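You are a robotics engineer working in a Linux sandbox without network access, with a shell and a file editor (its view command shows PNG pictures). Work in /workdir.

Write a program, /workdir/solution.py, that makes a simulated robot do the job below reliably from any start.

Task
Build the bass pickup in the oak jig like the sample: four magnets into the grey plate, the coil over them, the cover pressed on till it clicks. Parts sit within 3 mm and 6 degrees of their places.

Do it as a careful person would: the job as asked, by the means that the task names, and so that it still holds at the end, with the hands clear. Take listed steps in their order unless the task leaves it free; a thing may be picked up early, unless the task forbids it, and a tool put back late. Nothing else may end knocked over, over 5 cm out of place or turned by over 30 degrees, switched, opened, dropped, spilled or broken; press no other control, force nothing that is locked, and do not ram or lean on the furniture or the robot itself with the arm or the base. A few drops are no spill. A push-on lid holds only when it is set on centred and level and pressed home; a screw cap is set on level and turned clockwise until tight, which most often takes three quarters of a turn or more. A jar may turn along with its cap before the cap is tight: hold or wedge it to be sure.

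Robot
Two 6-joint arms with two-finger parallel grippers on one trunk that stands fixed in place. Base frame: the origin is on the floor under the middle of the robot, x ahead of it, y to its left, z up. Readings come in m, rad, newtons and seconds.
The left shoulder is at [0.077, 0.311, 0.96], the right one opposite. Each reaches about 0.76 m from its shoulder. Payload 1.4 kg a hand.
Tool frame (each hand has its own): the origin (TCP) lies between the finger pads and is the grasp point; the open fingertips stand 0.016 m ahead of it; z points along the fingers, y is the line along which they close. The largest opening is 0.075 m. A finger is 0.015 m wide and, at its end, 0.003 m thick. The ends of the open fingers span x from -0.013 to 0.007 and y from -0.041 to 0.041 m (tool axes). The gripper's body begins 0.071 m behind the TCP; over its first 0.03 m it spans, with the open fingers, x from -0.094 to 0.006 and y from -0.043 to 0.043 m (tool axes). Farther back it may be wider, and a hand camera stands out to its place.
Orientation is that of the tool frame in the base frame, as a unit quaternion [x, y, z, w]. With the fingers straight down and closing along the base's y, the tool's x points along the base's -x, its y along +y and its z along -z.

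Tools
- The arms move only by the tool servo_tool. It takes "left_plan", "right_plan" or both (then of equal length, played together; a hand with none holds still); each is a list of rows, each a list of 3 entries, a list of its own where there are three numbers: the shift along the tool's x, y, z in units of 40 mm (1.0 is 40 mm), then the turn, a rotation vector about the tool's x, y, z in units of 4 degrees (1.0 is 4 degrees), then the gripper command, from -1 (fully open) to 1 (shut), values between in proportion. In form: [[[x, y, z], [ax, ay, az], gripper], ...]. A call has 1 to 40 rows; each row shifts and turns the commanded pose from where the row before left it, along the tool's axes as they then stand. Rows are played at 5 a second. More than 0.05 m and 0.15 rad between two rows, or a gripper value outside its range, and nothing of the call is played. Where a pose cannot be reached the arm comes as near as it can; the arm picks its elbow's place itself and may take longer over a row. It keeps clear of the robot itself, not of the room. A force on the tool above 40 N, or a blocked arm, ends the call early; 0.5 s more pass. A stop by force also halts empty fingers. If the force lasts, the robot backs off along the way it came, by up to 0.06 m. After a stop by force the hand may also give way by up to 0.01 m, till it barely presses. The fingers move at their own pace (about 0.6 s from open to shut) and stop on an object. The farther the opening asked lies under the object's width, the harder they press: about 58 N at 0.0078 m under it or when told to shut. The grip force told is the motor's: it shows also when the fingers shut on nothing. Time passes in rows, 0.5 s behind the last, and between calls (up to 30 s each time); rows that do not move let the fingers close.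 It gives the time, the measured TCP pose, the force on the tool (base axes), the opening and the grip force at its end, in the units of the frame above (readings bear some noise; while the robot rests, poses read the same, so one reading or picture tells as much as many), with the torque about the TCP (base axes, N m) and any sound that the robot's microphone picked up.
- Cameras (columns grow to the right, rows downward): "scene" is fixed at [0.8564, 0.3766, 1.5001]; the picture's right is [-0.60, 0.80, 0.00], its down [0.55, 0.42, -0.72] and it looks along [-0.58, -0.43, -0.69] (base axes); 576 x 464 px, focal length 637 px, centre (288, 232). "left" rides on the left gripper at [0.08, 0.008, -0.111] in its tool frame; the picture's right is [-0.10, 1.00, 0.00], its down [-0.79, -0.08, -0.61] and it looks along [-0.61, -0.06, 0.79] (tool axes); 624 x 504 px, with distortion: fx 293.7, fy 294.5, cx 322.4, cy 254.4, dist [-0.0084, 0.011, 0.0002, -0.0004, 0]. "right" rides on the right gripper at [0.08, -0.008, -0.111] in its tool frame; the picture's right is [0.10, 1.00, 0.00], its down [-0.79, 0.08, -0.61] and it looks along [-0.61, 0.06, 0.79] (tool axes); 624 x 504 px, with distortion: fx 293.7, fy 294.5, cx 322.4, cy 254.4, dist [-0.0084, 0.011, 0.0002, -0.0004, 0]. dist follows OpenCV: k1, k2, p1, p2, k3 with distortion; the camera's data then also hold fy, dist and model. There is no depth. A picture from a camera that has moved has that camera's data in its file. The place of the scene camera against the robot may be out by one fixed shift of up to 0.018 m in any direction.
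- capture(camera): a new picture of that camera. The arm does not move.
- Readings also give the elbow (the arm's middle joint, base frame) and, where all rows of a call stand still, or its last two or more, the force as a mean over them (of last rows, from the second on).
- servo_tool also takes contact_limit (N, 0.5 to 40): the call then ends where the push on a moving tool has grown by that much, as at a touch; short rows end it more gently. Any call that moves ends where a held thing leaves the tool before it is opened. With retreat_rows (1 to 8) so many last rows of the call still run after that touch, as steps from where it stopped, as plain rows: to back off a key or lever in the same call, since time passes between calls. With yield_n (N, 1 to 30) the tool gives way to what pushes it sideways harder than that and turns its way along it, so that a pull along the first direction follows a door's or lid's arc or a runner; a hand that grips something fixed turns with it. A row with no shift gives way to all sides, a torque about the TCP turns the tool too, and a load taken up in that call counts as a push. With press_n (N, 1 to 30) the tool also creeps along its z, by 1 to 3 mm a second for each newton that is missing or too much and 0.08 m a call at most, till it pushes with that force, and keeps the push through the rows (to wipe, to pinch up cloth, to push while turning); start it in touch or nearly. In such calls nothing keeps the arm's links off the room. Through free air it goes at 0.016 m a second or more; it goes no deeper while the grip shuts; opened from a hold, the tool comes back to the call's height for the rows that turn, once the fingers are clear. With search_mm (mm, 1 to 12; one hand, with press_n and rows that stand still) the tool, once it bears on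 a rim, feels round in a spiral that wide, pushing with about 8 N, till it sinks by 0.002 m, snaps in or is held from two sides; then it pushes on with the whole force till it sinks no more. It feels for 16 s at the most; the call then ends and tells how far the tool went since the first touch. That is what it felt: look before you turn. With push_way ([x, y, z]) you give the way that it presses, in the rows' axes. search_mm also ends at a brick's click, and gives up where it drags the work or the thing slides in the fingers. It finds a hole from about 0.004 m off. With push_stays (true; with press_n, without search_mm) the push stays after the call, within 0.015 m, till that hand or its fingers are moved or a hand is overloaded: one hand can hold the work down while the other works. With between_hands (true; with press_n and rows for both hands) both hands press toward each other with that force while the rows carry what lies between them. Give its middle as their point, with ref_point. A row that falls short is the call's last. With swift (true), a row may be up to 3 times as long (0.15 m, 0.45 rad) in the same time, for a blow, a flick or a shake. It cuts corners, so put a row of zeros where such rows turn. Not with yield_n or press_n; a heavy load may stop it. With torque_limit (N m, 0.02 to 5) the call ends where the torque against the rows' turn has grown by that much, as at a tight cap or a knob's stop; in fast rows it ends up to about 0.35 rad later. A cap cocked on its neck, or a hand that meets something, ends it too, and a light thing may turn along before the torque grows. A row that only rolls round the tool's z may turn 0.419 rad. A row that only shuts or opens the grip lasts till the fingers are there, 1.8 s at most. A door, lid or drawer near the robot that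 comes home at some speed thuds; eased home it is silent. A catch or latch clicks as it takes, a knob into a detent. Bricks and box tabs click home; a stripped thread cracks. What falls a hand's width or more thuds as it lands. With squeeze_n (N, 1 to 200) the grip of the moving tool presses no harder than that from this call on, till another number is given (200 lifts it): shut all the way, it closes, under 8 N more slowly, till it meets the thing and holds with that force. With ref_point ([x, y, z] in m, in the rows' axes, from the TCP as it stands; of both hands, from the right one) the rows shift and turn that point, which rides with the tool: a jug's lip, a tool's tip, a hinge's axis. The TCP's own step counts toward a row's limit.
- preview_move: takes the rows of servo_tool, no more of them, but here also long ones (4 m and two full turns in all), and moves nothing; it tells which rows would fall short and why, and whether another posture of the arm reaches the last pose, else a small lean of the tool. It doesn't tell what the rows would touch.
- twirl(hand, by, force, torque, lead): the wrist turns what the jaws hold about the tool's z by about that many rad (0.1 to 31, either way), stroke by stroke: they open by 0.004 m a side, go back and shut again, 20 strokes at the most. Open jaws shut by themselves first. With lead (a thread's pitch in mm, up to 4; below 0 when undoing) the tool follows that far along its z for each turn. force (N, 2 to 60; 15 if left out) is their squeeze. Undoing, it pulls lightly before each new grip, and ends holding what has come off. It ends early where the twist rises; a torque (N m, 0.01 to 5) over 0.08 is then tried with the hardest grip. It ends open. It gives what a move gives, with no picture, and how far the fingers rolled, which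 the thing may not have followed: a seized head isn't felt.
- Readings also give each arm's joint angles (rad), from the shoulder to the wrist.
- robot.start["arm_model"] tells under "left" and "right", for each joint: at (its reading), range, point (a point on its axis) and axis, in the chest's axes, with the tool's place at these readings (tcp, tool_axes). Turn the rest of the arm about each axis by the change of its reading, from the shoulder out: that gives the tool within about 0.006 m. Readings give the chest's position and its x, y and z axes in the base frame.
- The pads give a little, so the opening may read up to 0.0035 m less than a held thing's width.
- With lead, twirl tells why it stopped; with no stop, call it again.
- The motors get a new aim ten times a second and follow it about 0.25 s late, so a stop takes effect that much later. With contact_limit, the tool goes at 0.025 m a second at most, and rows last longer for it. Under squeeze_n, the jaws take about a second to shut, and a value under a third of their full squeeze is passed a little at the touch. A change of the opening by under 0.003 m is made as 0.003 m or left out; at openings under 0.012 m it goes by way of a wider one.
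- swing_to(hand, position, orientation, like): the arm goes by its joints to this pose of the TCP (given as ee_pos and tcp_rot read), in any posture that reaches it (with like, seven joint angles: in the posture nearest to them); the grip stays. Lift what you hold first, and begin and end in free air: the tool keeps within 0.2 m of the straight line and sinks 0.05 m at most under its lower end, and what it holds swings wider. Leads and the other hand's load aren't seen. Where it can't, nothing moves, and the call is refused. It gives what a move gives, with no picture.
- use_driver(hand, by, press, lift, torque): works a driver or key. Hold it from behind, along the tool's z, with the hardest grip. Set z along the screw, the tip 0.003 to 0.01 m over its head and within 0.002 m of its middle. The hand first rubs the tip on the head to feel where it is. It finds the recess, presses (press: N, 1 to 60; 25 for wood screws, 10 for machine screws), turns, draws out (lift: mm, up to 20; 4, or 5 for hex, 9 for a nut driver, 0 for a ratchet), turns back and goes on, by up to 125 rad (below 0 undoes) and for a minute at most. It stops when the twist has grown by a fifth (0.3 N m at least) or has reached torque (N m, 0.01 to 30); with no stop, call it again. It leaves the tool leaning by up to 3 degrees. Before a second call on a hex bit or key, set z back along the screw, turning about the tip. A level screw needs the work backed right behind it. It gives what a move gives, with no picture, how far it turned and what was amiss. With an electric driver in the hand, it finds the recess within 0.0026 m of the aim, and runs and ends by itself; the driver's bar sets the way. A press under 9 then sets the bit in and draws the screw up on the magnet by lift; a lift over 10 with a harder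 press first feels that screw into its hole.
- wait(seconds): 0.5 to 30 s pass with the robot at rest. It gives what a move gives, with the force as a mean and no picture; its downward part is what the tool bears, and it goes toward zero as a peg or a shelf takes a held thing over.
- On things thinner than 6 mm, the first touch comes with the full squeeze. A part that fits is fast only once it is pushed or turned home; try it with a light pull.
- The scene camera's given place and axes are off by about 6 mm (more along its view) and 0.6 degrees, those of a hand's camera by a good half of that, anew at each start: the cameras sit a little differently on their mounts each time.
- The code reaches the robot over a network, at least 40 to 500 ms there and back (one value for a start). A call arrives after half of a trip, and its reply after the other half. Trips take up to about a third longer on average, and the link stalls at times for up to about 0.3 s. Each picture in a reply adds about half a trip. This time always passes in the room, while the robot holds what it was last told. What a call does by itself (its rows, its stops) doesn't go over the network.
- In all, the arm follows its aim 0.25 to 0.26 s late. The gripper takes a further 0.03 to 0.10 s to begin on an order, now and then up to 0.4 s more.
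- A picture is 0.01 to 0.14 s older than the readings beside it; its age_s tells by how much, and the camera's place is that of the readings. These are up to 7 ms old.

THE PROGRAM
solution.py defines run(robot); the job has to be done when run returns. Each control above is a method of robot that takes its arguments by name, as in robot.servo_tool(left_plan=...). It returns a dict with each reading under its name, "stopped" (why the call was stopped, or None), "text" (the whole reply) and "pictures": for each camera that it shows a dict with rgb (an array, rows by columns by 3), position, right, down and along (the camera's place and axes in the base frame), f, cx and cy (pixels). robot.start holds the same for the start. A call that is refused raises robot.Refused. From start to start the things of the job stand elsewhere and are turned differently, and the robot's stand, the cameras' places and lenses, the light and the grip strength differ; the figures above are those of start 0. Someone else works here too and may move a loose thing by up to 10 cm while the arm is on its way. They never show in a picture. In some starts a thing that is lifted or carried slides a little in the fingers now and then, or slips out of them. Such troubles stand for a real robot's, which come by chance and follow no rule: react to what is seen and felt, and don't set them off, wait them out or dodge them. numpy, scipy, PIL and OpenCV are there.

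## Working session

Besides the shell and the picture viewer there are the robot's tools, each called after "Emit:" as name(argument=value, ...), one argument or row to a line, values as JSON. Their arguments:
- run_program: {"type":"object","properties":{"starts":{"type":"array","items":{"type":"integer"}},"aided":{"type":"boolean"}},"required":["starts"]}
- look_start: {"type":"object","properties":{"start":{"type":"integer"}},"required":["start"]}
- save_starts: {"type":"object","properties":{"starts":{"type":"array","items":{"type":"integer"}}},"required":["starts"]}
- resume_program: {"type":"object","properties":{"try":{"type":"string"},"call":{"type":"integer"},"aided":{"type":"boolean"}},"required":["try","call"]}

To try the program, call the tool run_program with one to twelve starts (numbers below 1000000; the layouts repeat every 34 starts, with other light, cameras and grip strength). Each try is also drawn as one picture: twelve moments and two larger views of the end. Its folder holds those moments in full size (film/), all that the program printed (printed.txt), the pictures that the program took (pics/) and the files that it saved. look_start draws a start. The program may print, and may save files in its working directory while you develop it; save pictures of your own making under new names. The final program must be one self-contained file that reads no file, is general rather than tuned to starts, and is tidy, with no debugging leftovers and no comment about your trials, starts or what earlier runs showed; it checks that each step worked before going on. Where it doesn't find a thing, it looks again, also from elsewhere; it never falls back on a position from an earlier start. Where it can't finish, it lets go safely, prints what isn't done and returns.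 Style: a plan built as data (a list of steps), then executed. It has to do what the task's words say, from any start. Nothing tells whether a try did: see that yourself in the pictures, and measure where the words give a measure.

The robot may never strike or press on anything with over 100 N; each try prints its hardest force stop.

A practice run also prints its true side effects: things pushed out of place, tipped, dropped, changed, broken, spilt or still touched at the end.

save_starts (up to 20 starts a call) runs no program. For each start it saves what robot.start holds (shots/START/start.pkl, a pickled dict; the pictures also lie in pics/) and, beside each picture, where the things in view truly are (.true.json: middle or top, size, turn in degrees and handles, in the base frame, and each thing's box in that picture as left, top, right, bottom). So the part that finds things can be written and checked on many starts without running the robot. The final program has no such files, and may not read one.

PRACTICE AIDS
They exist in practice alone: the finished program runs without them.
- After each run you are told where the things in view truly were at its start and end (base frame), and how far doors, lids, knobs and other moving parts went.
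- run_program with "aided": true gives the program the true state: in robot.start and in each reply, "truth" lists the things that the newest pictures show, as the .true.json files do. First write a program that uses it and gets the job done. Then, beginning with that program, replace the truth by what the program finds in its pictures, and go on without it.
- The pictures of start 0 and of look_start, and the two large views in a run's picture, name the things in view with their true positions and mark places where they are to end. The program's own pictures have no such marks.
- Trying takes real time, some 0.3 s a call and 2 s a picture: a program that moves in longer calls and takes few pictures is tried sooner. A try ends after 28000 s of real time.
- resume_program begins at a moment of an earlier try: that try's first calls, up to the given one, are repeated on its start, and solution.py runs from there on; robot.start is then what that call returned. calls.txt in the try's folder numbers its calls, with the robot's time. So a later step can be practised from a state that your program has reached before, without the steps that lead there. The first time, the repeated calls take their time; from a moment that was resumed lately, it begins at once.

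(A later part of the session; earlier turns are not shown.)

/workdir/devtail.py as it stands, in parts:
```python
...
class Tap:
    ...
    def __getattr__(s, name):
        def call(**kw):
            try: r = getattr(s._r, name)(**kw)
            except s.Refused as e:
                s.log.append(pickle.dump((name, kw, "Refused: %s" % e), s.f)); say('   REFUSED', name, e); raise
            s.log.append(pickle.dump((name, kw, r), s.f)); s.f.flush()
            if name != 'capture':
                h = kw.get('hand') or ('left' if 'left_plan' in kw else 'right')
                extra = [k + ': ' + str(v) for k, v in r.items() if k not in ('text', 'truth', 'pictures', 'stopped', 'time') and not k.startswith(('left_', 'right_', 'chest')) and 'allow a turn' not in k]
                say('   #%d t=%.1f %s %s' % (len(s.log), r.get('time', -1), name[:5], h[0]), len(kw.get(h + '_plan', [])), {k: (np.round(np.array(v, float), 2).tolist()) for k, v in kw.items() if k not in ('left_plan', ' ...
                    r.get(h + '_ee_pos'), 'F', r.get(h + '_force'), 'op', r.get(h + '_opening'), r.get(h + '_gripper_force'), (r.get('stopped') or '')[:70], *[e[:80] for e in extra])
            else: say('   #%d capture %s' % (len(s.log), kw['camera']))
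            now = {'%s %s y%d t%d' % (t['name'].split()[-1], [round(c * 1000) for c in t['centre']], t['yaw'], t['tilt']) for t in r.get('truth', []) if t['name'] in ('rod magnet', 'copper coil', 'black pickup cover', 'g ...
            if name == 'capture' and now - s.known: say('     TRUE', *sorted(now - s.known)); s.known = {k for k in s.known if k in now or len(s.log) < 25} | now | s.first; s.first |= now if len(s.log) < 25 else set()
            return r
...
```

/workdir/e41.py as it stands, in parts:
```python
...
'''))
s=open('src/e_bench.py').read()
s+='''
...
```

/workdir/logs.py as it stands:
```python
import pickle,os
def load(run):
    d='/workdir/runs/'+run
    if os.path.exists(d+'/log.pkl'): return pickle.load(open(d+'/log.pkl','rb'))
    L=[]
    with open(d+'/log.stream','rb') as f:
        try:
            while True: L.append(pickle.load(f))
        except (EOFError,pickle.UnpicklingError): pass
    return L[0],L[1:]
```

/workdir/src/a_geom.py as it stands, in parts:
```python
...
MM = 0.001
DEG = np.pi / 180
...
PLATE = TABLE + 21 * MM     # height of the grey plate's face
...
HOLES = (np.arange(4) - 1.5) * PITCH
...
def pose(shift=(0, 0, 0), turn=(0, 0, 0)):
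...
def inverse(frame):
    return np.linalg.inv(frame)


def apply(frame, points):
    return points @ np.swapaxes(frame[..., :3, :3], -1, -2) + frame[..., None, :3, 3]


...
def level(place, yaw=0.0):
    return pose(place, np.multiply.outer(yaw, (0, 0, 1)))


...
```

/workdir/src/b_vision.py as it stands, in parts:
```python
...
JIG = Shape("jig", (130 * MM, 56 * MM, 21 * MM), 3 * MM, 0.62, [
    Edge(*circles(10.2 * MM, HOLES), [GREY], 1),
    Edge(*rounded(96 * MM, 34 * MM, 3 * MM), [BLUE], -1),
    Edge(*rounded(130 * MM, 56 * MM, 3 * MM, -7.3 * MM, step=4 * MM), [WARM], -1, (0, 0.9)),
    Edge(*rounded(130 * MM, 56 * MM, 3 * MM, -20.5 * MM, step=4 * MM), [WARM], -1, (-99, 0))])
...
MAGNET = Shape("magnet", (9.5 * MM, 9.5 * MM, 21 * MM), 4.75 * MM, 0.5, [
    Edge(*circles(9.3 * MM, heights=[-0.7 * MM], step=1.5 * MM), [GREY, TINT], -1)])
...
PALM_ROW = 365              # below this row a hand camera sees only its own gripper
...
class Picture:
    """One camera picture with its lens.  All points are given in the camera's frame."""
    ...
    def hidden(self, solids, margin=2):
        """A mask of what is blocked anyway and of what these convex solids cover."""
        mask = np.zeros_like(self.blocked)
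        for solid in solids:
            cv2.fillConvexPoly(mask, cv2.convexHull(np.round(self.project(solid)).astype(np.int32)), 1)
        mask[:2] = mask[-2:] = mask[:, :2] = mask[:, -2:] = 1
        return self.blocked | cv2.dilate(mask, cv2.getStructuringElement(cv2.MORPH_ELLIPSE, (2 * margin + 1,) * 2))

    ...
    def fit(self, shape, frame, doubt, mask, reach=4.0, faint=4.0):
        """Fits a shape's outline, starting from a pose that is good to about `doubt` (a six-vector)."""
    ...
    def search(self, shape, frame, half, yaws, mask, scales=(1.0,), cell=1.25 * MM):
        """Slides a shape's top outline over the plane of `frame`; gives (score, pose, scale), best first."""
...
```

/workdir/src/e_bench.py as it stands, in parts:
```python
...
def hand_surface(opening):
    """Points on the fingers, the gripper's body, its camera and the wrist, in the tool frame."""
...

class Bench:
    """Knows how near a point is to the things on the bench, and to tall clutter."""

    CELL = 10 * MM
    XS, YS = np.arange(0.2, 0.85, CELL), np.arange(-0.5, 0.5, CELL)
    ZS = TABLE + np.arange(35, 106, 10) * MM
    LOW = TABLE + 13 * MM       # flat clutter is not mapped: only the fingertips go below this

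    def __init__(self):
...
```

```bash
cd /workdir && head -3 runs/044_start342/calls.txt; tail -3 runs/044_start342/calls.txt; python3 - <<'E'
import glob,json,os,cv2,numpy as np
F=sorted(glob.glob('/workdir/runs/044_start342/pics/*.png'),key=lambda f:int(os.path.basename(f).split('_')[0]))
print(len(F),[os.path.basename(f)[:-4] for f in F[-16:]])
for f in F[-12:]:
    j=json.load(open(f[:-3]+'json'));print(os.path.basename(f),np.round(j['position'],3),np.round(j['along'],2),np.round(j['right'],2))
t=[cv2.resize(cv2.imread(f)[:380],None,fx=0.55,fy=0.55,interpolation=cv2.INTER_AREA) for f in F[-8:]]
cv2.imwrite('/workdir/view/a.png',np.vstack([np.hstack(t[:4]),np.hstack(t[4:])]))
E
```

```text
1 4.2 s servo_tool
2 5.1 s swing_to
3 6.7 s servo_tool
715 1346.6 s capture
716 1351.3 s servo_tool
717 1353.4 s servo_tool
195 ['700_right', '703_right', '713_right', '719_right', '742_right', '747_right', '750_right', '752_right', '758_right', '761_right', '763_right', '765_right', '767_right', '769_right', '771_right', '773_right']
742_right.png [ 0.547 -0.136  0.874] [-0.08  0.97 -0.22] [-0.98 -0.11 -0.14]
747_right.png [ 0.529 -0.047  1.035] [ 0.06 -0.12 -0.99] [0.99 0.15 0.04]
750_right.png [0.473 0.052 1.025] [-0.03 -0.09 -1.  ] [-0.38 -0.92  0.1 ]
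752_right.png [ 0.437 -0.124  0.971] [ 0.57  0.72 -0.39] [-0.8   0.59 -0.07]
758_right.png [ 0.528 -0.045  1.032] [ 0.06 -0.14 -0.99] [0.99 0.15 0.04]
761_right.png [0.474 0.052 1.021] [-0.03 -0.1  -0.99] [-0.38 -0.92  0.11]
763_right.png [ 0.437 -0.122  0.97 ] [ 0.57  0.72 -0.4 ] [-0.8   0.59 -0.06]
765_right.png [ 0.501 -0.298  1.116] [-0.09 -0.3  -0.95] [ 0.94 -0.35  0.02]
767_right.png [ 0.297 -0.342  1.108] [ 0.2   0.58 -0.79] [-0.93  0.35  0.03]
769_right.png [ 0.214 -0.163  1.09 ] [ 0.55  0.46 -0.69] [-0.64  0.77 -0.01]
771_right.png [ 0.381 -0.275  1.058] [ 0.5   0.66 -0.56] [-0.81  0.59 -0.03]
773_right.png [ 0.261 -0.248  1.022] [-0.15 -0.28 -0.95] [ 0.81 -0.58  0.04]
```

View /workdir/view/a.png

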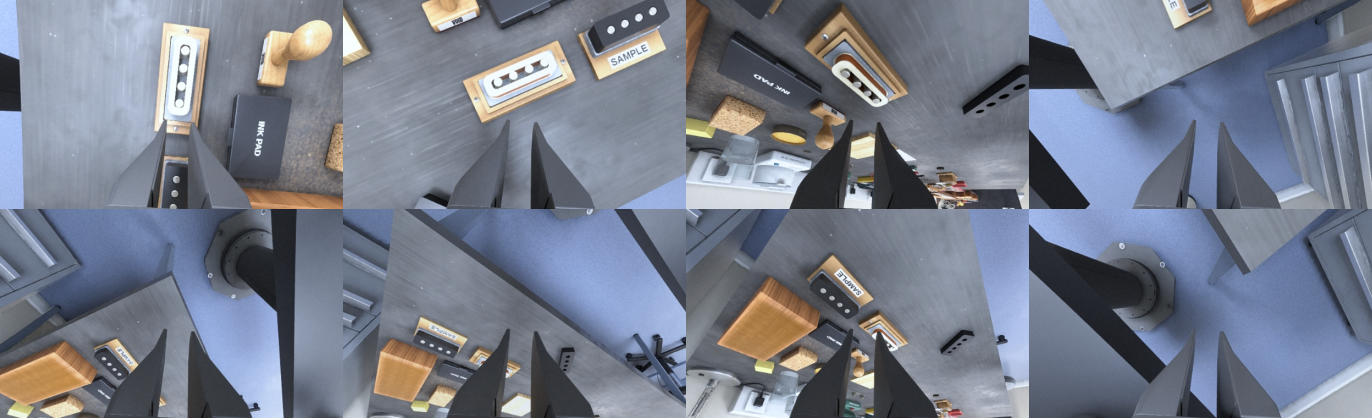

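```bash
cd /workdir && python3 - <<'E'
import glob,json,os,cv2,numpy as np
F=sorted(glob.glob('/workdir/runs/044_start342/pics/*.png'),key=lambda f:int(os.path.basename(f).split('_')[0]))[3:]
C=[int(l.split()[0]) for l in open('/workdir/runs/044_start342/calls.txt') if 'capture' in l]
M=dict(zip(C,F));print(len(C),len(F))
sel=[c for c in C if 420<=c<=436][:5]+[c for c in C if c>=697][:3]
print(sel)
t=[]
for c in sel:
    im=cv2.imread(M[c]);r=im.astype(float);w=(r[...,2]-r[...,0]>55);yy,xx=np.mgrid[:504,:624];p=np.array([320,150])
    for _ in range(3):
        m=w&(np.hypot(xx-p[0],yy-p[1])<100);p=np.array([xx[m].mean(),yy[m].mean()]).astype(int) if m.any() else p
    im=cv2.copyMakeBorder(im,70,70,70,70,0)[p[1]:p[1]+140,p[0]:p[0]+140];im=cv2.resize(im,None,fx=2.2,fy=2.2,interpolation=cv2.INTER_CUBIC)
    cv2.putText(im,str(c),(4,16),0,0.5,(0,0,255),1);t.append(im)
t+=[t[0]*0]*(8-len(t))
cv2.imwrite('/workdir/view/a.png',np.vstack([np.hstack(t[:4]),np.hstack(t[4:])]))
E
awk '/^FIT coil/{f=1} /^FIT cover/{f=0} f' runs/045_start342/say.txt | sed -n '/  seat/,$p' | grep -E "TRUE|sink|over seat|aim" | sed 's/\(\.[0-9][0-9]\)[0-9]*/\1/g; s/ magnet.*//' | cut -c1-60 | tr -s ' ' | tr '\n' ';' | cut -c1-2300
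```

```text
192 192
[425, 427, 430, 432, 436, 700, 703, 705]
 TRUE coil [532, 3, 861] y-89 t4; TRUE coil [533, 1, 847] y-90 t4; aim [-1.91 2. -2.58] 2.07 [ 4.71 15.21 10.03 -12.81 ; TRUE coil [535, 0, 848] y-90 t4; aim [ 0.05 1.06 -1.74] 1.06 [ 4.49 20.67 -4.6 -6.42 2.3; TRUE coil [534, -1, 850] y-90 t4; aim [-0.97 0.33 -0.19] 0.98 [ 5.01 -14.4 -3.61 -8.06 ; TRUE coil [537, -3, 856] y-90 t5; aim [ 2. -1.44 5.48] 2.0 [ 4.41 -13.69 -4.45 -9.5 ; TRUE coil [535, -1, 848] y-90 t4; aim [-0.45 0.12 -2.29] 0.51 [ 3.98 -15.01 6.95 -15.86 ; sink 1.3 lag -1.9; sink 2.6 lag 0.1; sink 4.0 lag 1.5; sink 5.3 lag 1.7; sink 6.6 lag 3.4; sink 1.3 lag 1.3; sink 2.6 lag 3.5; TRUE coil [536, -2, 845] y-90 t4; over seat 19.48 [ 0.7 -0.69 19.49] [0. 0.] 1.0; TRUE coil [535, -1, 850] y-90 t4; aim [ 0.28 -0.17 -0.2 ] 0.31 [ 4.66 -15.46 3.28 -12.35 ; sink 1.3 lag -0.9; sink 2.6 lag -0.6; sink 3.9 lag 0.3; sink 5.2 lag 0.1; sink 6.4 lag 2.5; sink 1.3 lag -0.9; sink 2.6 lag 0.0; sink 3.9 lag 1.8; sink 5.1 lag 2.3; TRUE coil [536, -2, 844] y-90 t5; over seat 18.12 [ 1.17 -0.88 18.13] [ 0. -0.2] 1.5; TRUE coil [535, 0, 850] y-90 t4; aim [ 0.15 1.07 -0.18] 1.07 [ 4.54 -14.33 0.68 -9.8 ; TRUE coil [536, -1, 851] y-90 t4; aim [ 1.32 -0.14 0.87] 1.46 [ 4.44 -13.59 0.02 -10.67 ; TRUE coil [535, -1, 851] y-90 t4; aim [-0.28 -0.43 0.04] 0.43 [ 5.4 -15.21 3.77 -12.02 ; sink 1.3 lag -1.5; sink 2.6 lag 0.0; sink 3.9 lag 1.3; sink 5.2 lag 1.4; sink 6.5 lag 1.6; sink 7.8 lag 2.7; sink 1.3 lag 0.3; sink 2.7 lag 0.4; sink 4.0 lag 1.6; sink 5.3 lag 2.6; TRUE coil [535, -2, 843] y-90 t4; over seat 16.98 [ 0.09 -0.77 16.98] [ 0. -0.2] 0.8; TRUE coil [533, -1, 846] y-90 t4; aim [-1.47 0.28 -3.51] 1.52 [ 5.7 18.9 8.58 -15.62 ; TRUE coil [535, -2, 850] y-90 t4; aim [ 0.2 -0.72 -1.14] 0.72 [ 5.2 19.54 -0.17 -9.99 1.6; sink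 1.3 lag 0.7; sink 2.6 lag 1.0; sink 3.9 lag 0.6; sink 5.2 lag 1.3; sink 6.5 lag -1.9; sink 7.9 lag -1.7; sink 9.2 lag -0.4; sink 10.5 lag -1.0; sink 11.8 lag -3.0; sink 13.1 lag -1.0; sink 14.4 lag -2.0; sink 15.7 lag -0.2; sink 17.0 lag -1.3; sink 18.3 lag -1.6; sink 19.6 lag -0.9; sink 20.9 lag -0.1; sink 22.2 lag 0.4; sink 23.6 lag 1.7; sink 24.9 lag 3.2; TRUE coil [535, -2, 828] y-90 t4; over seat 1.59 [ 0.01 -1.09 1.59] [-0.2 -0.4] 1.1; TRUE coil [535, -2, 827] y-90 t0;
```

View /workdir/view/a.png

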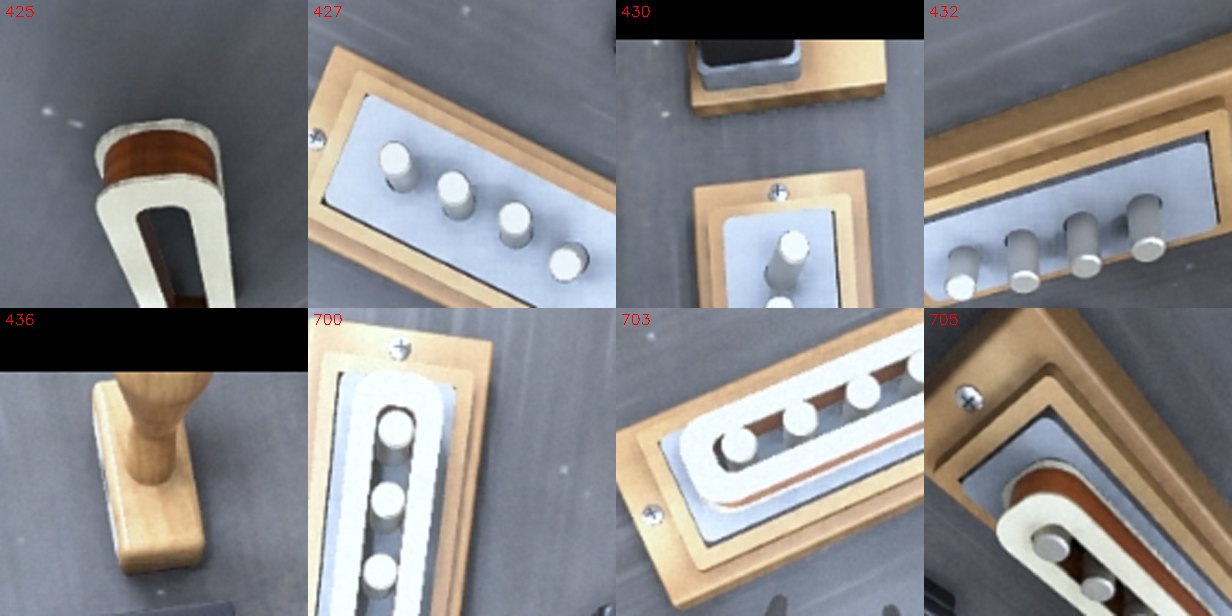

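```bash
cd /workdir && cat > t43.py <<'E'
import glob,json,os,sys
say=lambda *a:None
exec(open('src/a_geom.py').read()+open('src/b_vision.py').read())
np.set_printoptions(precision=1,suppress=True,linewidth=200)
R='/workdir/runs/044_start342'
F=sorted(glob.glob(R+'/pics/*.png'),key=lambda f:int(os.path.basename(f).split('_')[0]))[3:]
C=[int(l.split()[0]) for l in open(R+'/calls.txt') if 'capture' in l]
M=dict(zip(C,F))
for c in [c for c in C if any(a<=c<=b for a,b in eval(sys.argv[1]))]:
    d=json.load(open(M[c][:-3]+'json'));d['rgb']=cv2.imread(M[c])[...,::-1];p=Picture(d);p.blocked[PALM_ROW:]=1;mask=p.hidden([])
    r=p.search(JIG,inverse(p.told)@level((0.535,0,PLATE),np.pi/2),(0.06,0.06),np.arange(-9,10,3)*DEG,mask,np.arange(0.85,1.16,0.04))
    if not r: continue
    _,f,s=r[0];f[:3,3]/=s;j=p.fit(JIG,f,np.array([0.05]*3+[5*MM]*3),mask,5)
    if j.found<0.5 or np.linalg.norm(j.pose[:3,3])>0.27: continue
    out=[]
    for h in HOLES:
        best=max((p.fit(MAGNET,j.pose@pose((h+a*MM,b*MM,16*MM)),np.array([0.003]*3+[2*MM,2*MM,0.1*MM]),mask) for a in (0,-2,2) for b in (0,-2,2)),key=lambda s:s.found)
        out.append('%s f%.2f'%(((inverse(j.pose)@best.pose)[:2,3]-[h,0])*1000,best.found))
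    print(c,M[c].split('_')[-1][0],'%.2f'%j.found,*out)
E
python3 t43.py "[(193,200),(427,432),(553,560),(697,707)]"
cat > solution.py <<'E'
import numpy as np
def run(robot):
    s=robot.start
    print({k:v for k,v in s.items() if k.startswith('right_') or k=='stopped'}); print(s['text'][-500:])
    try:
        r=robot.servo_tool(right_plan=[[[0,0,0],[0,0,0],0.47]]*3);print(r['right_ee_pos'],r['right_joint angles'],r['stopped'],[k for k in r if not k.startswith(('left','right','chest'))])
    except robot.Refused as e: print(e)
E
```

```text
196 r 0.81 [-0.2  0.7] f0.92 [0.  0.4] f0.88 [0.3 0.5] f0.96 [-0.3  0.5] f0.88
200 l 0.77 [0.1 0.6] f0.83 [0.1 0.6] f0.83 [-0.1  0.7] f0.83 [-0.4  0.5] f0.83
427 l 0.83 [1.3 5.2] f0.92 [0.6 0.2] f1.00 [0.6 0.3] f0.88 [-0.4  0.2] f0.92
430 l 0.62 [-1.2 -4.1] f0.25 [-2.7  1. ] f0.67 [-4.  1.] f0.88 [-2.5  1.4] f0.33
432 l 0.80 [1.2 3.7] f0.58 [ 0.6 -0.2] f0.88 [ 0.6 -0.2] f0.88 [-0.1  0.1] f1.00
558 r 0.79 [-0.2  2.9] f0.50 [0.2 0.7] f0.92 [0.6 0.6] f0.96 [-0.4  0.7] f1.00
700 r 0.51 [3.3 1. ] f1.00 [4.7 0.7] f1.00 [3.  1.1] f0.46 [-3.1 -1. ] f0.46
```

Emit:
resume_program(
  try="044_start342",
  call=716,
)

```text
start 342: the program ran to its end; ended at 1353 s after 1 calls; force stops 0; side effects: none; picture: runs/046_start342/film.png
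truly, at the start (base frame, m): copper coil middle [0.556, 0.178, 0.806], turned 14.0 degrees; rod magnet middle [0.484, 0.166, 0.81], turned -90.0 degrees; rod magnet middle [0.422, 0.052, 0.81], turned 74.0 degrees; rod magnet middle [0.396, -0.105, 0.81], turned 89.0 degrees; rod magnet middle [0.419, -0.047, 0.81], turned -42.0 degrees; black pickup cover middle [0.413, 0.147, 0.808], turned 40.0 degrees; mounted sample pickup middle [0.53, -0.15, 0.814], turned -90.0 degrees; grey bobbin plate middle [0.535, 0.0, 0.817], turned -90.0 degrees; ink pad lid middle [0.635, -0.065, 0.814], turned to -0.0 degrees (shut 0.0, open 115.0); black ink pad middle [0.637, -0.065, 0.806], turned -90.0 degrees
truly, at the end (base frame, m): copper coil middle [0.535, 0.001, 0.827], turned -90.0 degrees; rod magnet middle [0.535, -0.028, 0.826], turned -59.0 degrees; rod magnet middle [0.536, 0.028, 0.826], turned 45.0 degrees; rod magnet middle [0.536, -0.009, 0.826], turned 166.0 degrees; rod magnet middle [0.536, 0.01, 0.826], turned 38.0 degrees; black pickup cover middle [0.413, 0.147, 0.808], turned 40.0 degrees; mounted sample pickup middle [0.53, -0.15, 0.814], turned -90.0 degrees; grey bobbin plate middle [0.535, 0.0, 0.817], turned -90.0 degrees
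truly, parts that move: ink pad lid turns from 0 (shut) to 115 (open) degrees: -0 at the start, -0 to -0 on the way, -0 at the end
{'stopped': None, 'right_ee_pos': [0.1911, -0.2578, 0.894], 'right_tcp_rot': [0.219, 0.966, 0.138, 0.004], 'right_force': [-2.3, 0.2, -1.3], 'right_ft_torque': [0.02, -0.02, -0.04], 'right_opening': 0.0205, 'right_gripper_force': 0.1, 'right_joint angles': [-0.127, -0.396, 0.0, 2.52, 0.981, 1.297, 0.323], 'right_elbow': [-0.0212, -0.2902, 1.204]}
ht_ft_torque: [0.02, -0.02, -0.04]
right_opening: 0.0205
right_gripper_force: 0.1
right_joint angles: [-0.127, -0.396, 0.0, 2.52, 0.981, 1.297, 0.323]
right_elbow: [-0.0212, -0.2902, 1.204]
right hand out of reach, approached as far as the arm can: row 18 (row 18: the arm would meet the robot's body; short by 0.002 m and 0.105 rad)
right joints allow a turn about the tool's z of: [1.396, 0.0]
chest position: [0.0001, 0.0001, 0.9599]
chest axes: [[1.0, 0.0, 0.0], [0.0, 1.0, 0.0], [0.0, 0.0, 1.0]]
[0.1912, -0.2578, 0.8941] [-0.127, -0.396, 0.0, 2.52, 0.981, 1.297, 0.323] None ['stopped', 'text', 'time', 'pictures']
```

```bash
cd /workdir && cat > t44.py <<'E'
import glob,json,os,sys,pickle
say=lambda *a:None
exec(open('src/a_geom.py').read()+open('src/b_vision.py').read()+open('src/e_bench.py').read().split('class Bench')[0])
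R='/workdir/runs/044_start342'
F=sorted(glob.glob(R+'/pics/*.png'),key=lambda f:int(os.path.basename(f).split('_')[0]))[3:]
C=[int(l.split()[0]) for l in open(R+'/calls.txt') if 'capture' in l]
M=dict(zip(C,F));t=[]
for c in (217,238,253,276,295,321,340,360,379,389,399,409):
    c=min(C,key=lambda k:abs(k-c));im=cv2.imread(M[c])[60:260,215:405];im=cv2.resize(im,None,fx=1.15,fy=1.15,interpolation=cv2.INTER_CUBIC);cv2.putText(im,str(c),(4,16),0,0.5,(0,0,255),1);t.append(im)
cv2.imwrite('/workdir/view/a.png',np.vstack([np.hstack(t[:6]),np.hstack(t[6:])]))
H=hand_surface(0.02)
def dist(p,q):
    P=apply(pose(p,Rotation.from_quat(q).as_rotvec()),H);d=np.hypot(P[:,0]-0.077,np.abs(P[:,1])-0.311);i=d.argmin()
    low=P[P[:,2]<0.95]
    return d[i],P[i].round(3),(low[:,0].min() if len(low) else 1)
print('stuck',dist([0.1911,-0.2578,0.894],[0.219,0.966,0.138,0.004]))
from logs import load
out=[]
for d in sorted(glob.glob('runs/04[23]_*')):
    st,L=load(d[5:]);a=[]
    for n,k,r in L:
        if n=='servo_tool' and isinstance(r,dict):
            h='left' if 'left_plan' in k else 'right';x=dist(r[h+'_ee_pos'],r[h+'_tcp_rot']);a.append((x[0],x[2],r[h+'_joint angles'][3],r[h+'_joint angles'][1]))
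    a=np.array(a);out.append('%s %.3f %.3f %.2f %.2f'%(d[-3:],a[:,0].min(),a[:,1].min(),a[:,2].max(),a[:,3].min()));del L
print(' | '.join(out))
E
python3 t44.py
```

```text
stuck (np.float64(0.04008776549855502), array([ 0.084, -0.271,  1.018]), np.float64(0.16524996995531788))
324 0.139 0.276 2.13 -0.04 | 325 0.138 0.217 2.22 -0.04 | 326 0.141 0.243 2.19 -0.03 | 327 0.140 0.274 2.34 -0.03 | 328 0.140 0.233 2.43 -0.10 | 329 0.139 0.323 1.84 -0.03 | 330 0.141 0.301 1.92 -0.03 | 331 0.140 0.159 2.51 -0.17 | 332 0.141 0.203 2.15 -0.04 | 333 0.139 0.185 2.44 -0.12 | 334 0.095 0.177 2.57 -0.46 | 335 0.140 0.147 2.10 -0.03 | 336 0.140 0.258 1.98 -0.03 | 337 0.141 0.140 2.38 -0.11 | 338 0.140 0.235 2.40 -0.15 | 339 0.141 0.211 1.94 -0.03
```

View /workdir/view/a.png

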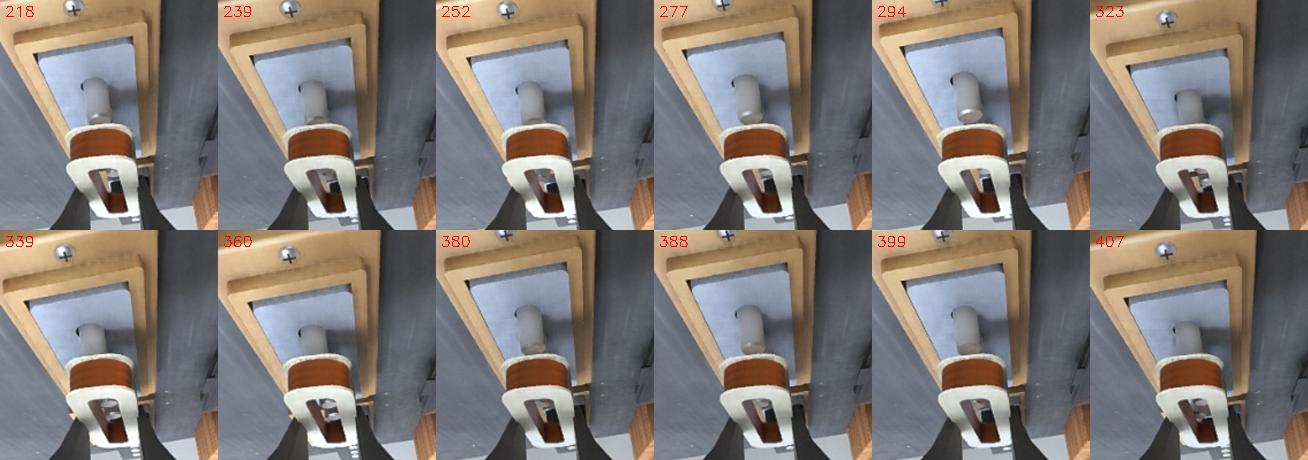

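```bash
cd /workdir && cat > t45.py <<'E'
import sys,glob,re,numpy as np
np.set_printoptions(precision=1,suppress=True,linewidth=200)
off=[];ret=[]
for pre in sys.argv[1:]:
  for d in sorted(glob.glob('runs/%s_*'%pre)):
    L=open(d+'/say.txt').read().split('\n');part=''
    for i,l in enumerate(L):
        if l.startswith('FIT'): part=l.split()[1]
        m=re.search(r'fitted (\d) \w+ \[ *(\S+) +(\S+)',l)
        if m and part=='magnet': off.append((np.hypot(float(m.group(2))-(int(m.group(1))-1.5)*19,float(m.group(3))),d[-3:]))
        if l.startswith('  over seat') and ' swing ' in L[i+1] and re.search(r'servo \w 7 ',L[i+2]):
            p=[np.array(eval(re.search(r'\[[^]]*\]',L[i+k]).group(0)))*1000 for k in (1,2)]
            ret.append(np.r_[np.hypot(*(p[1]-p[0])[:2]),(p[1]-p[0])[2]])
o=np.array([x[0] for x in off]);print('offset pct 50/90/99/max',np.percentile(o,[50,90,99,100]),len(o),sorted(off)[-4:])
if ret: r=np.array(ret);print('retreat n',len(r),'lateral',np.percentile(r[:,0],[50,75,90,100]),'up',np.percentile(r[:,1],[0,10,25,50,90]))
E
python3 t45.py 036 037 040 042 043 045
```

```text
offset pct 50/90/99/max [0.5 0.8 1.1 1.2] 410 [(np.float64(1.0840664186294122), '336'), (np.float64(1.0904127658827174), '324'), (np.float64(1.1164676439557044), '324'), (np.float64(1.1872657663724664), '324')]
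retreat n 138 lateral [1.6 2.2 2.5 3.5] up [ 1.5  3.5  4.5  6.1 10.2]
```

```bash
cd /workdir && ls && wc -l src/* && cat mk.sh mkfinal.sh && cat src/a_geom.py
```

```text
__pycache__
a.txt
b.txt
cal1.pkl
cal1.py
cal2.pkl
cal2.py
cal3.py
cal4.py
cov.pkl
crop.py
devlib.py
devtail.py
drp.sh
dump.py
e1.py
e2.py
e3.py
e34.py
e35.py
e36.py
e37.py
e38.py
e39.py
e40.py
e41.py
e42.py
ed.py
edge_301.pkl
edge_302.pkl
edgeshape.py
ev.py
exp2.py
exp3.py
exp4.py
exp5.py
fing.pkl
fing1.py
grab.py
inh.pkl
inhand.py
kin.py
logs.py
mk.sh
mkfinal.sh
old
pics
q1.py
rep.py
replay.py
rp
rp2.sh
rpA
rpB
rpt.sh
runs
scan.py
scan2.py
sheet.py
shots
shots.py
side.py
solution.py
src
start0
t1.py
t10.py
t11.py
t12.py
t13.py
t14.py
t15.py
t16.py
t17.py
t18.py
t19.py
t2.py
t20.py
t21.py
t22.py
t23.py
t24.py
t25.py
t26.py
t27.py
t28.py
t3.py
t30.py
t31.py
t32.py
t33.py
t34.py
t36.py
t37.py
t38.py
t39.py
t4.py
t40.py
t41.py
t42.py
t43.py
t44.py
t45.py
t5.py
t6.py
t7.py
t8.py
t9.py
truth.py
view
vis0.py
x1.py
x2.py
x3.py
x4.py
x5.py
x6.py
  148 src/a_geom.py
  261 src/b_vision.py
  174 src/c_world.py
  169 src/d_arm.py
  177 src/e_bench.py
  719 src/f_job.py
 1648 total
cd /workdir; cat src/[a-g]_*.py "$@" devtail.py > solution.py; python3 -m py_compile solution.py
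cat src/[a-g]_*.py | grep -v '# DEV$' > solution.py
python3 - <<'P'
import ast,re
s=open('solution.py').read()
ast.parse(s)
print(len(s.splitlines()),'lines; say:',len(re.findall(r'\bsay\(',s)),'DEV:',s.count('DEV'),'truth:',s.count('truth'),'open(',s.count('open('),'longest',max(map(len,s.splitlines())))
P
"""Builds the bass pickup in its jig: four magnets into the plate, the coil over them, the cover on top.

The arms read their own pose only roughly, so every picture of a hand camera is used twice: to place
the parts and to refine a model of that arm's errors.  Lengths are in metres, angles in radians, poses
are 4 x 4 matrices, and small motions are (turn, shift) six-vectors.
"""
import functools
import itertools
from collections import Counter
from dataclasses import dataclass, replace
from typing import Callable

import cv2
import numpy as np
from scipy.spatial.transform import Rotation

MM = 0.001
DEG = np.pi / 180
HANDS = ("right", "left")
TABLE = 0.800               # height of the bench top
PLATE = TABLE + 21 * MM     # height of the grey plate's face
PITCH = 19 * MM             # from hole to hole
HOLES = (np.arange(4) - 1.5) * PITCH
HOLE_DEPTH = 5 * MM
PROUD = 1.5 * MM            # how far the cover stands above its seat till it is pressed home
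WIDE = 75 * MM              # largest opening of the fingers
RETRIES = 4                 # how often a step that failed is tried again


class Trouble(Exception):
    """A step did not work out."""


# ---------------------------------------------------------------- geometry

def pose(shift=(0, 0, 0), turn=(0, 0, 0)):
    shift, turn = np.broadcast_arrays(np.asarray(shift, float), np.asarray(turn, float))
    out = np.zeros(shift.shape[:-1] + (4, 4))
    out[..., :3, :3] = Rotation.from_rotvec(turn.reshape(-1, 3).copy()).as_matrix().reshape(turn.shape + (3,))
    out[..., :3, 3] = shift
    out[..., 3, 3] = 1
    return out


def motion(six):
    return pose(six[..., 3:], six[..., :3])


def as_six(frame):
    turn = Rotation.from_matrix(frame[..., :3, :3].reshape(-1, 3, 3)).as_rotvec()
    return np.concatenate([turn.reshape(frame.shape[:-2] + (3,)), frame[..., :3, 3]], -1)


def inverse(frame):
    return np.linalg.inv(frame)


def apply(frame, points):
    return points @ np.swapaxes(frame[..., :3, :3], -1, -2) + frame[..., None, :3, 3]


def skew(vector):
    return np.cross(np.eye(3), vector[..., None, :])


def adjoint(frame):
    """Carries a small motion from the axes of a frame into those of its parent."""
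    out = np.zeros(frame.shape[:-2] + (6, 6))
    out[..., :3, :3] = out[..., 3:, 3:] = frame[..., :3, :3]
    out[..., 3:, :3] = skew(frame[..., :3, 3]) @ frame[..., :3, :3]
    return out


def level(place, yaw=0.0):
    return pose(place, np.multiply.outer(yaw, (0, 0, 1)))


def raised(frame, height):
    return pose(np.multiply.outer(height, (0, 0, 1))) @ frame


def yaw_of(frame):
    return np.arctan2(frame[..., 1, 0], frame[..., 0, 0])


def pointing_down(lean=0.0, tilt=0.0):
    """Tool axes over a level thing: leaning about the closing line (camera on top), tilted across it."""
    return (pose(turn=np.multiply.outer(tilt, (1, 0, 0))) @ np.diag([-1.0, 1, -1, 1])
            @ pose(turn=np.multiply.outer(lean, (0, 1, 0))))


class Chain:
    """The nominal kinematics of one arm."""

    USED = [0, 1, 3, 4, 5, 6]

    def __init__(self, model, origin):
        self.zero = np.array(model["at"])[self.USED]
        self.low, self.high = np.array(model["range"])[self.USED].T
        axes = np.array(model["axis"])[self.USED]
        axes /= np.linalg.norm(axes, axis=1, keepdims=True)
        self.points = np.array(model["point"])[self.USED] + origin
        self.screws = np.c_[axes, np.cross(self.points, axes)]
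        self.spins = np.zeros((6, 4, 4))
        self.spins[:, :3, :3], self.spins[:, :3, 3] = skew(axes), self.screws[:, 3:]
        self.tool = pose(np.array(model["tcp"]) + origin,
                         Rotation.from_matrix(np.array(model["tool_axes"]).T).as_rotvec())

    def links(self, joints):
        """How each link has moved from where the model gives it."""
        angle = (joints - self.zero)[..., None, None]
        own = np.eye(4) + np.sin(angle) * self.spins + (1 - np.cos(angle)) * (self.spins @ self.spins)
        return np.stack(list(itertools.accumulate(np.moveaxis(own, -3, 0), np.matmul)), -3)

    def forward(self, joints):
        return self.links(joints)[..., -1, :, :] @ self.tool

    def jacobian(self, joints):
        """The tool's pose, and its motion in its own axes for a turn of each joint."""
        links = self.links(joints)
        tool = links[..., -1, :, :] @ self.tool
        columns = adjoint(inverse(tool)[..., None, :, :] @ links) @ self.screws[..., None]
        return tool, np.swapaxes(columns[..., 0], -1, -2)

    def solve(self, target, joints=None):
        """Joint angles for a pose, elbow up; NaN where it is out of reach."""
        if joints is None:
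            wrist = apply(target, np.array([[-0.043, 0, -0.13]]))[..., 0, :2] - self.points[0, :2]
            bearing = np.arctan2(wrist[..., 1], wrist[..., 0])
            roll = (bearing - np.arctan2(-target[..., 0, 1], target[..., 1, 1]) + np.pi) % (2 * np.pi) - np.pi
            sense = np.sign(self.screws[0, 2])      # the arms mirror each other
            joints = np.stack(np.broadcast_arrays(sense * bearing, 0.8, 1.5, 0.9, np.pi / 2, sense * roll), -1)
        for _ in range(25):
            tool, slope = self.jacobian(joints)
            miss = as_six(inverse(tool) @ target)
            if np.abs(miss).max() < 1e-6:
                break
            back = np.swapaxes(slope, -1, -2)
            step = np.linalg.solve(back @ slope + 1e-6 * np.eye(6), back @ miss[..., None])[..., 0]
            joints = joints + step / np.maximum(1, np.abs(step).max(-1, keepdims=True) / 0.4)
        return np.where(np.abs(miss).max(-1, keepdims=True) < 1e-4, joints, np.nan)

    def room(self, joints, elbow=0.62):
        """How far the worst joint is from its end; a nearly straight elbow counts as an end."""
        low = np.maximum(self.low, [-9, -9, elbow, -9, 0.5, -9])
        high = np.minimum(self.high, [9, 9, 9, 9, 2.64, 9])
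        return np.nan_to_num(np.minimum(joints - low, high - joints).min(-1), nan=-1.0)
```

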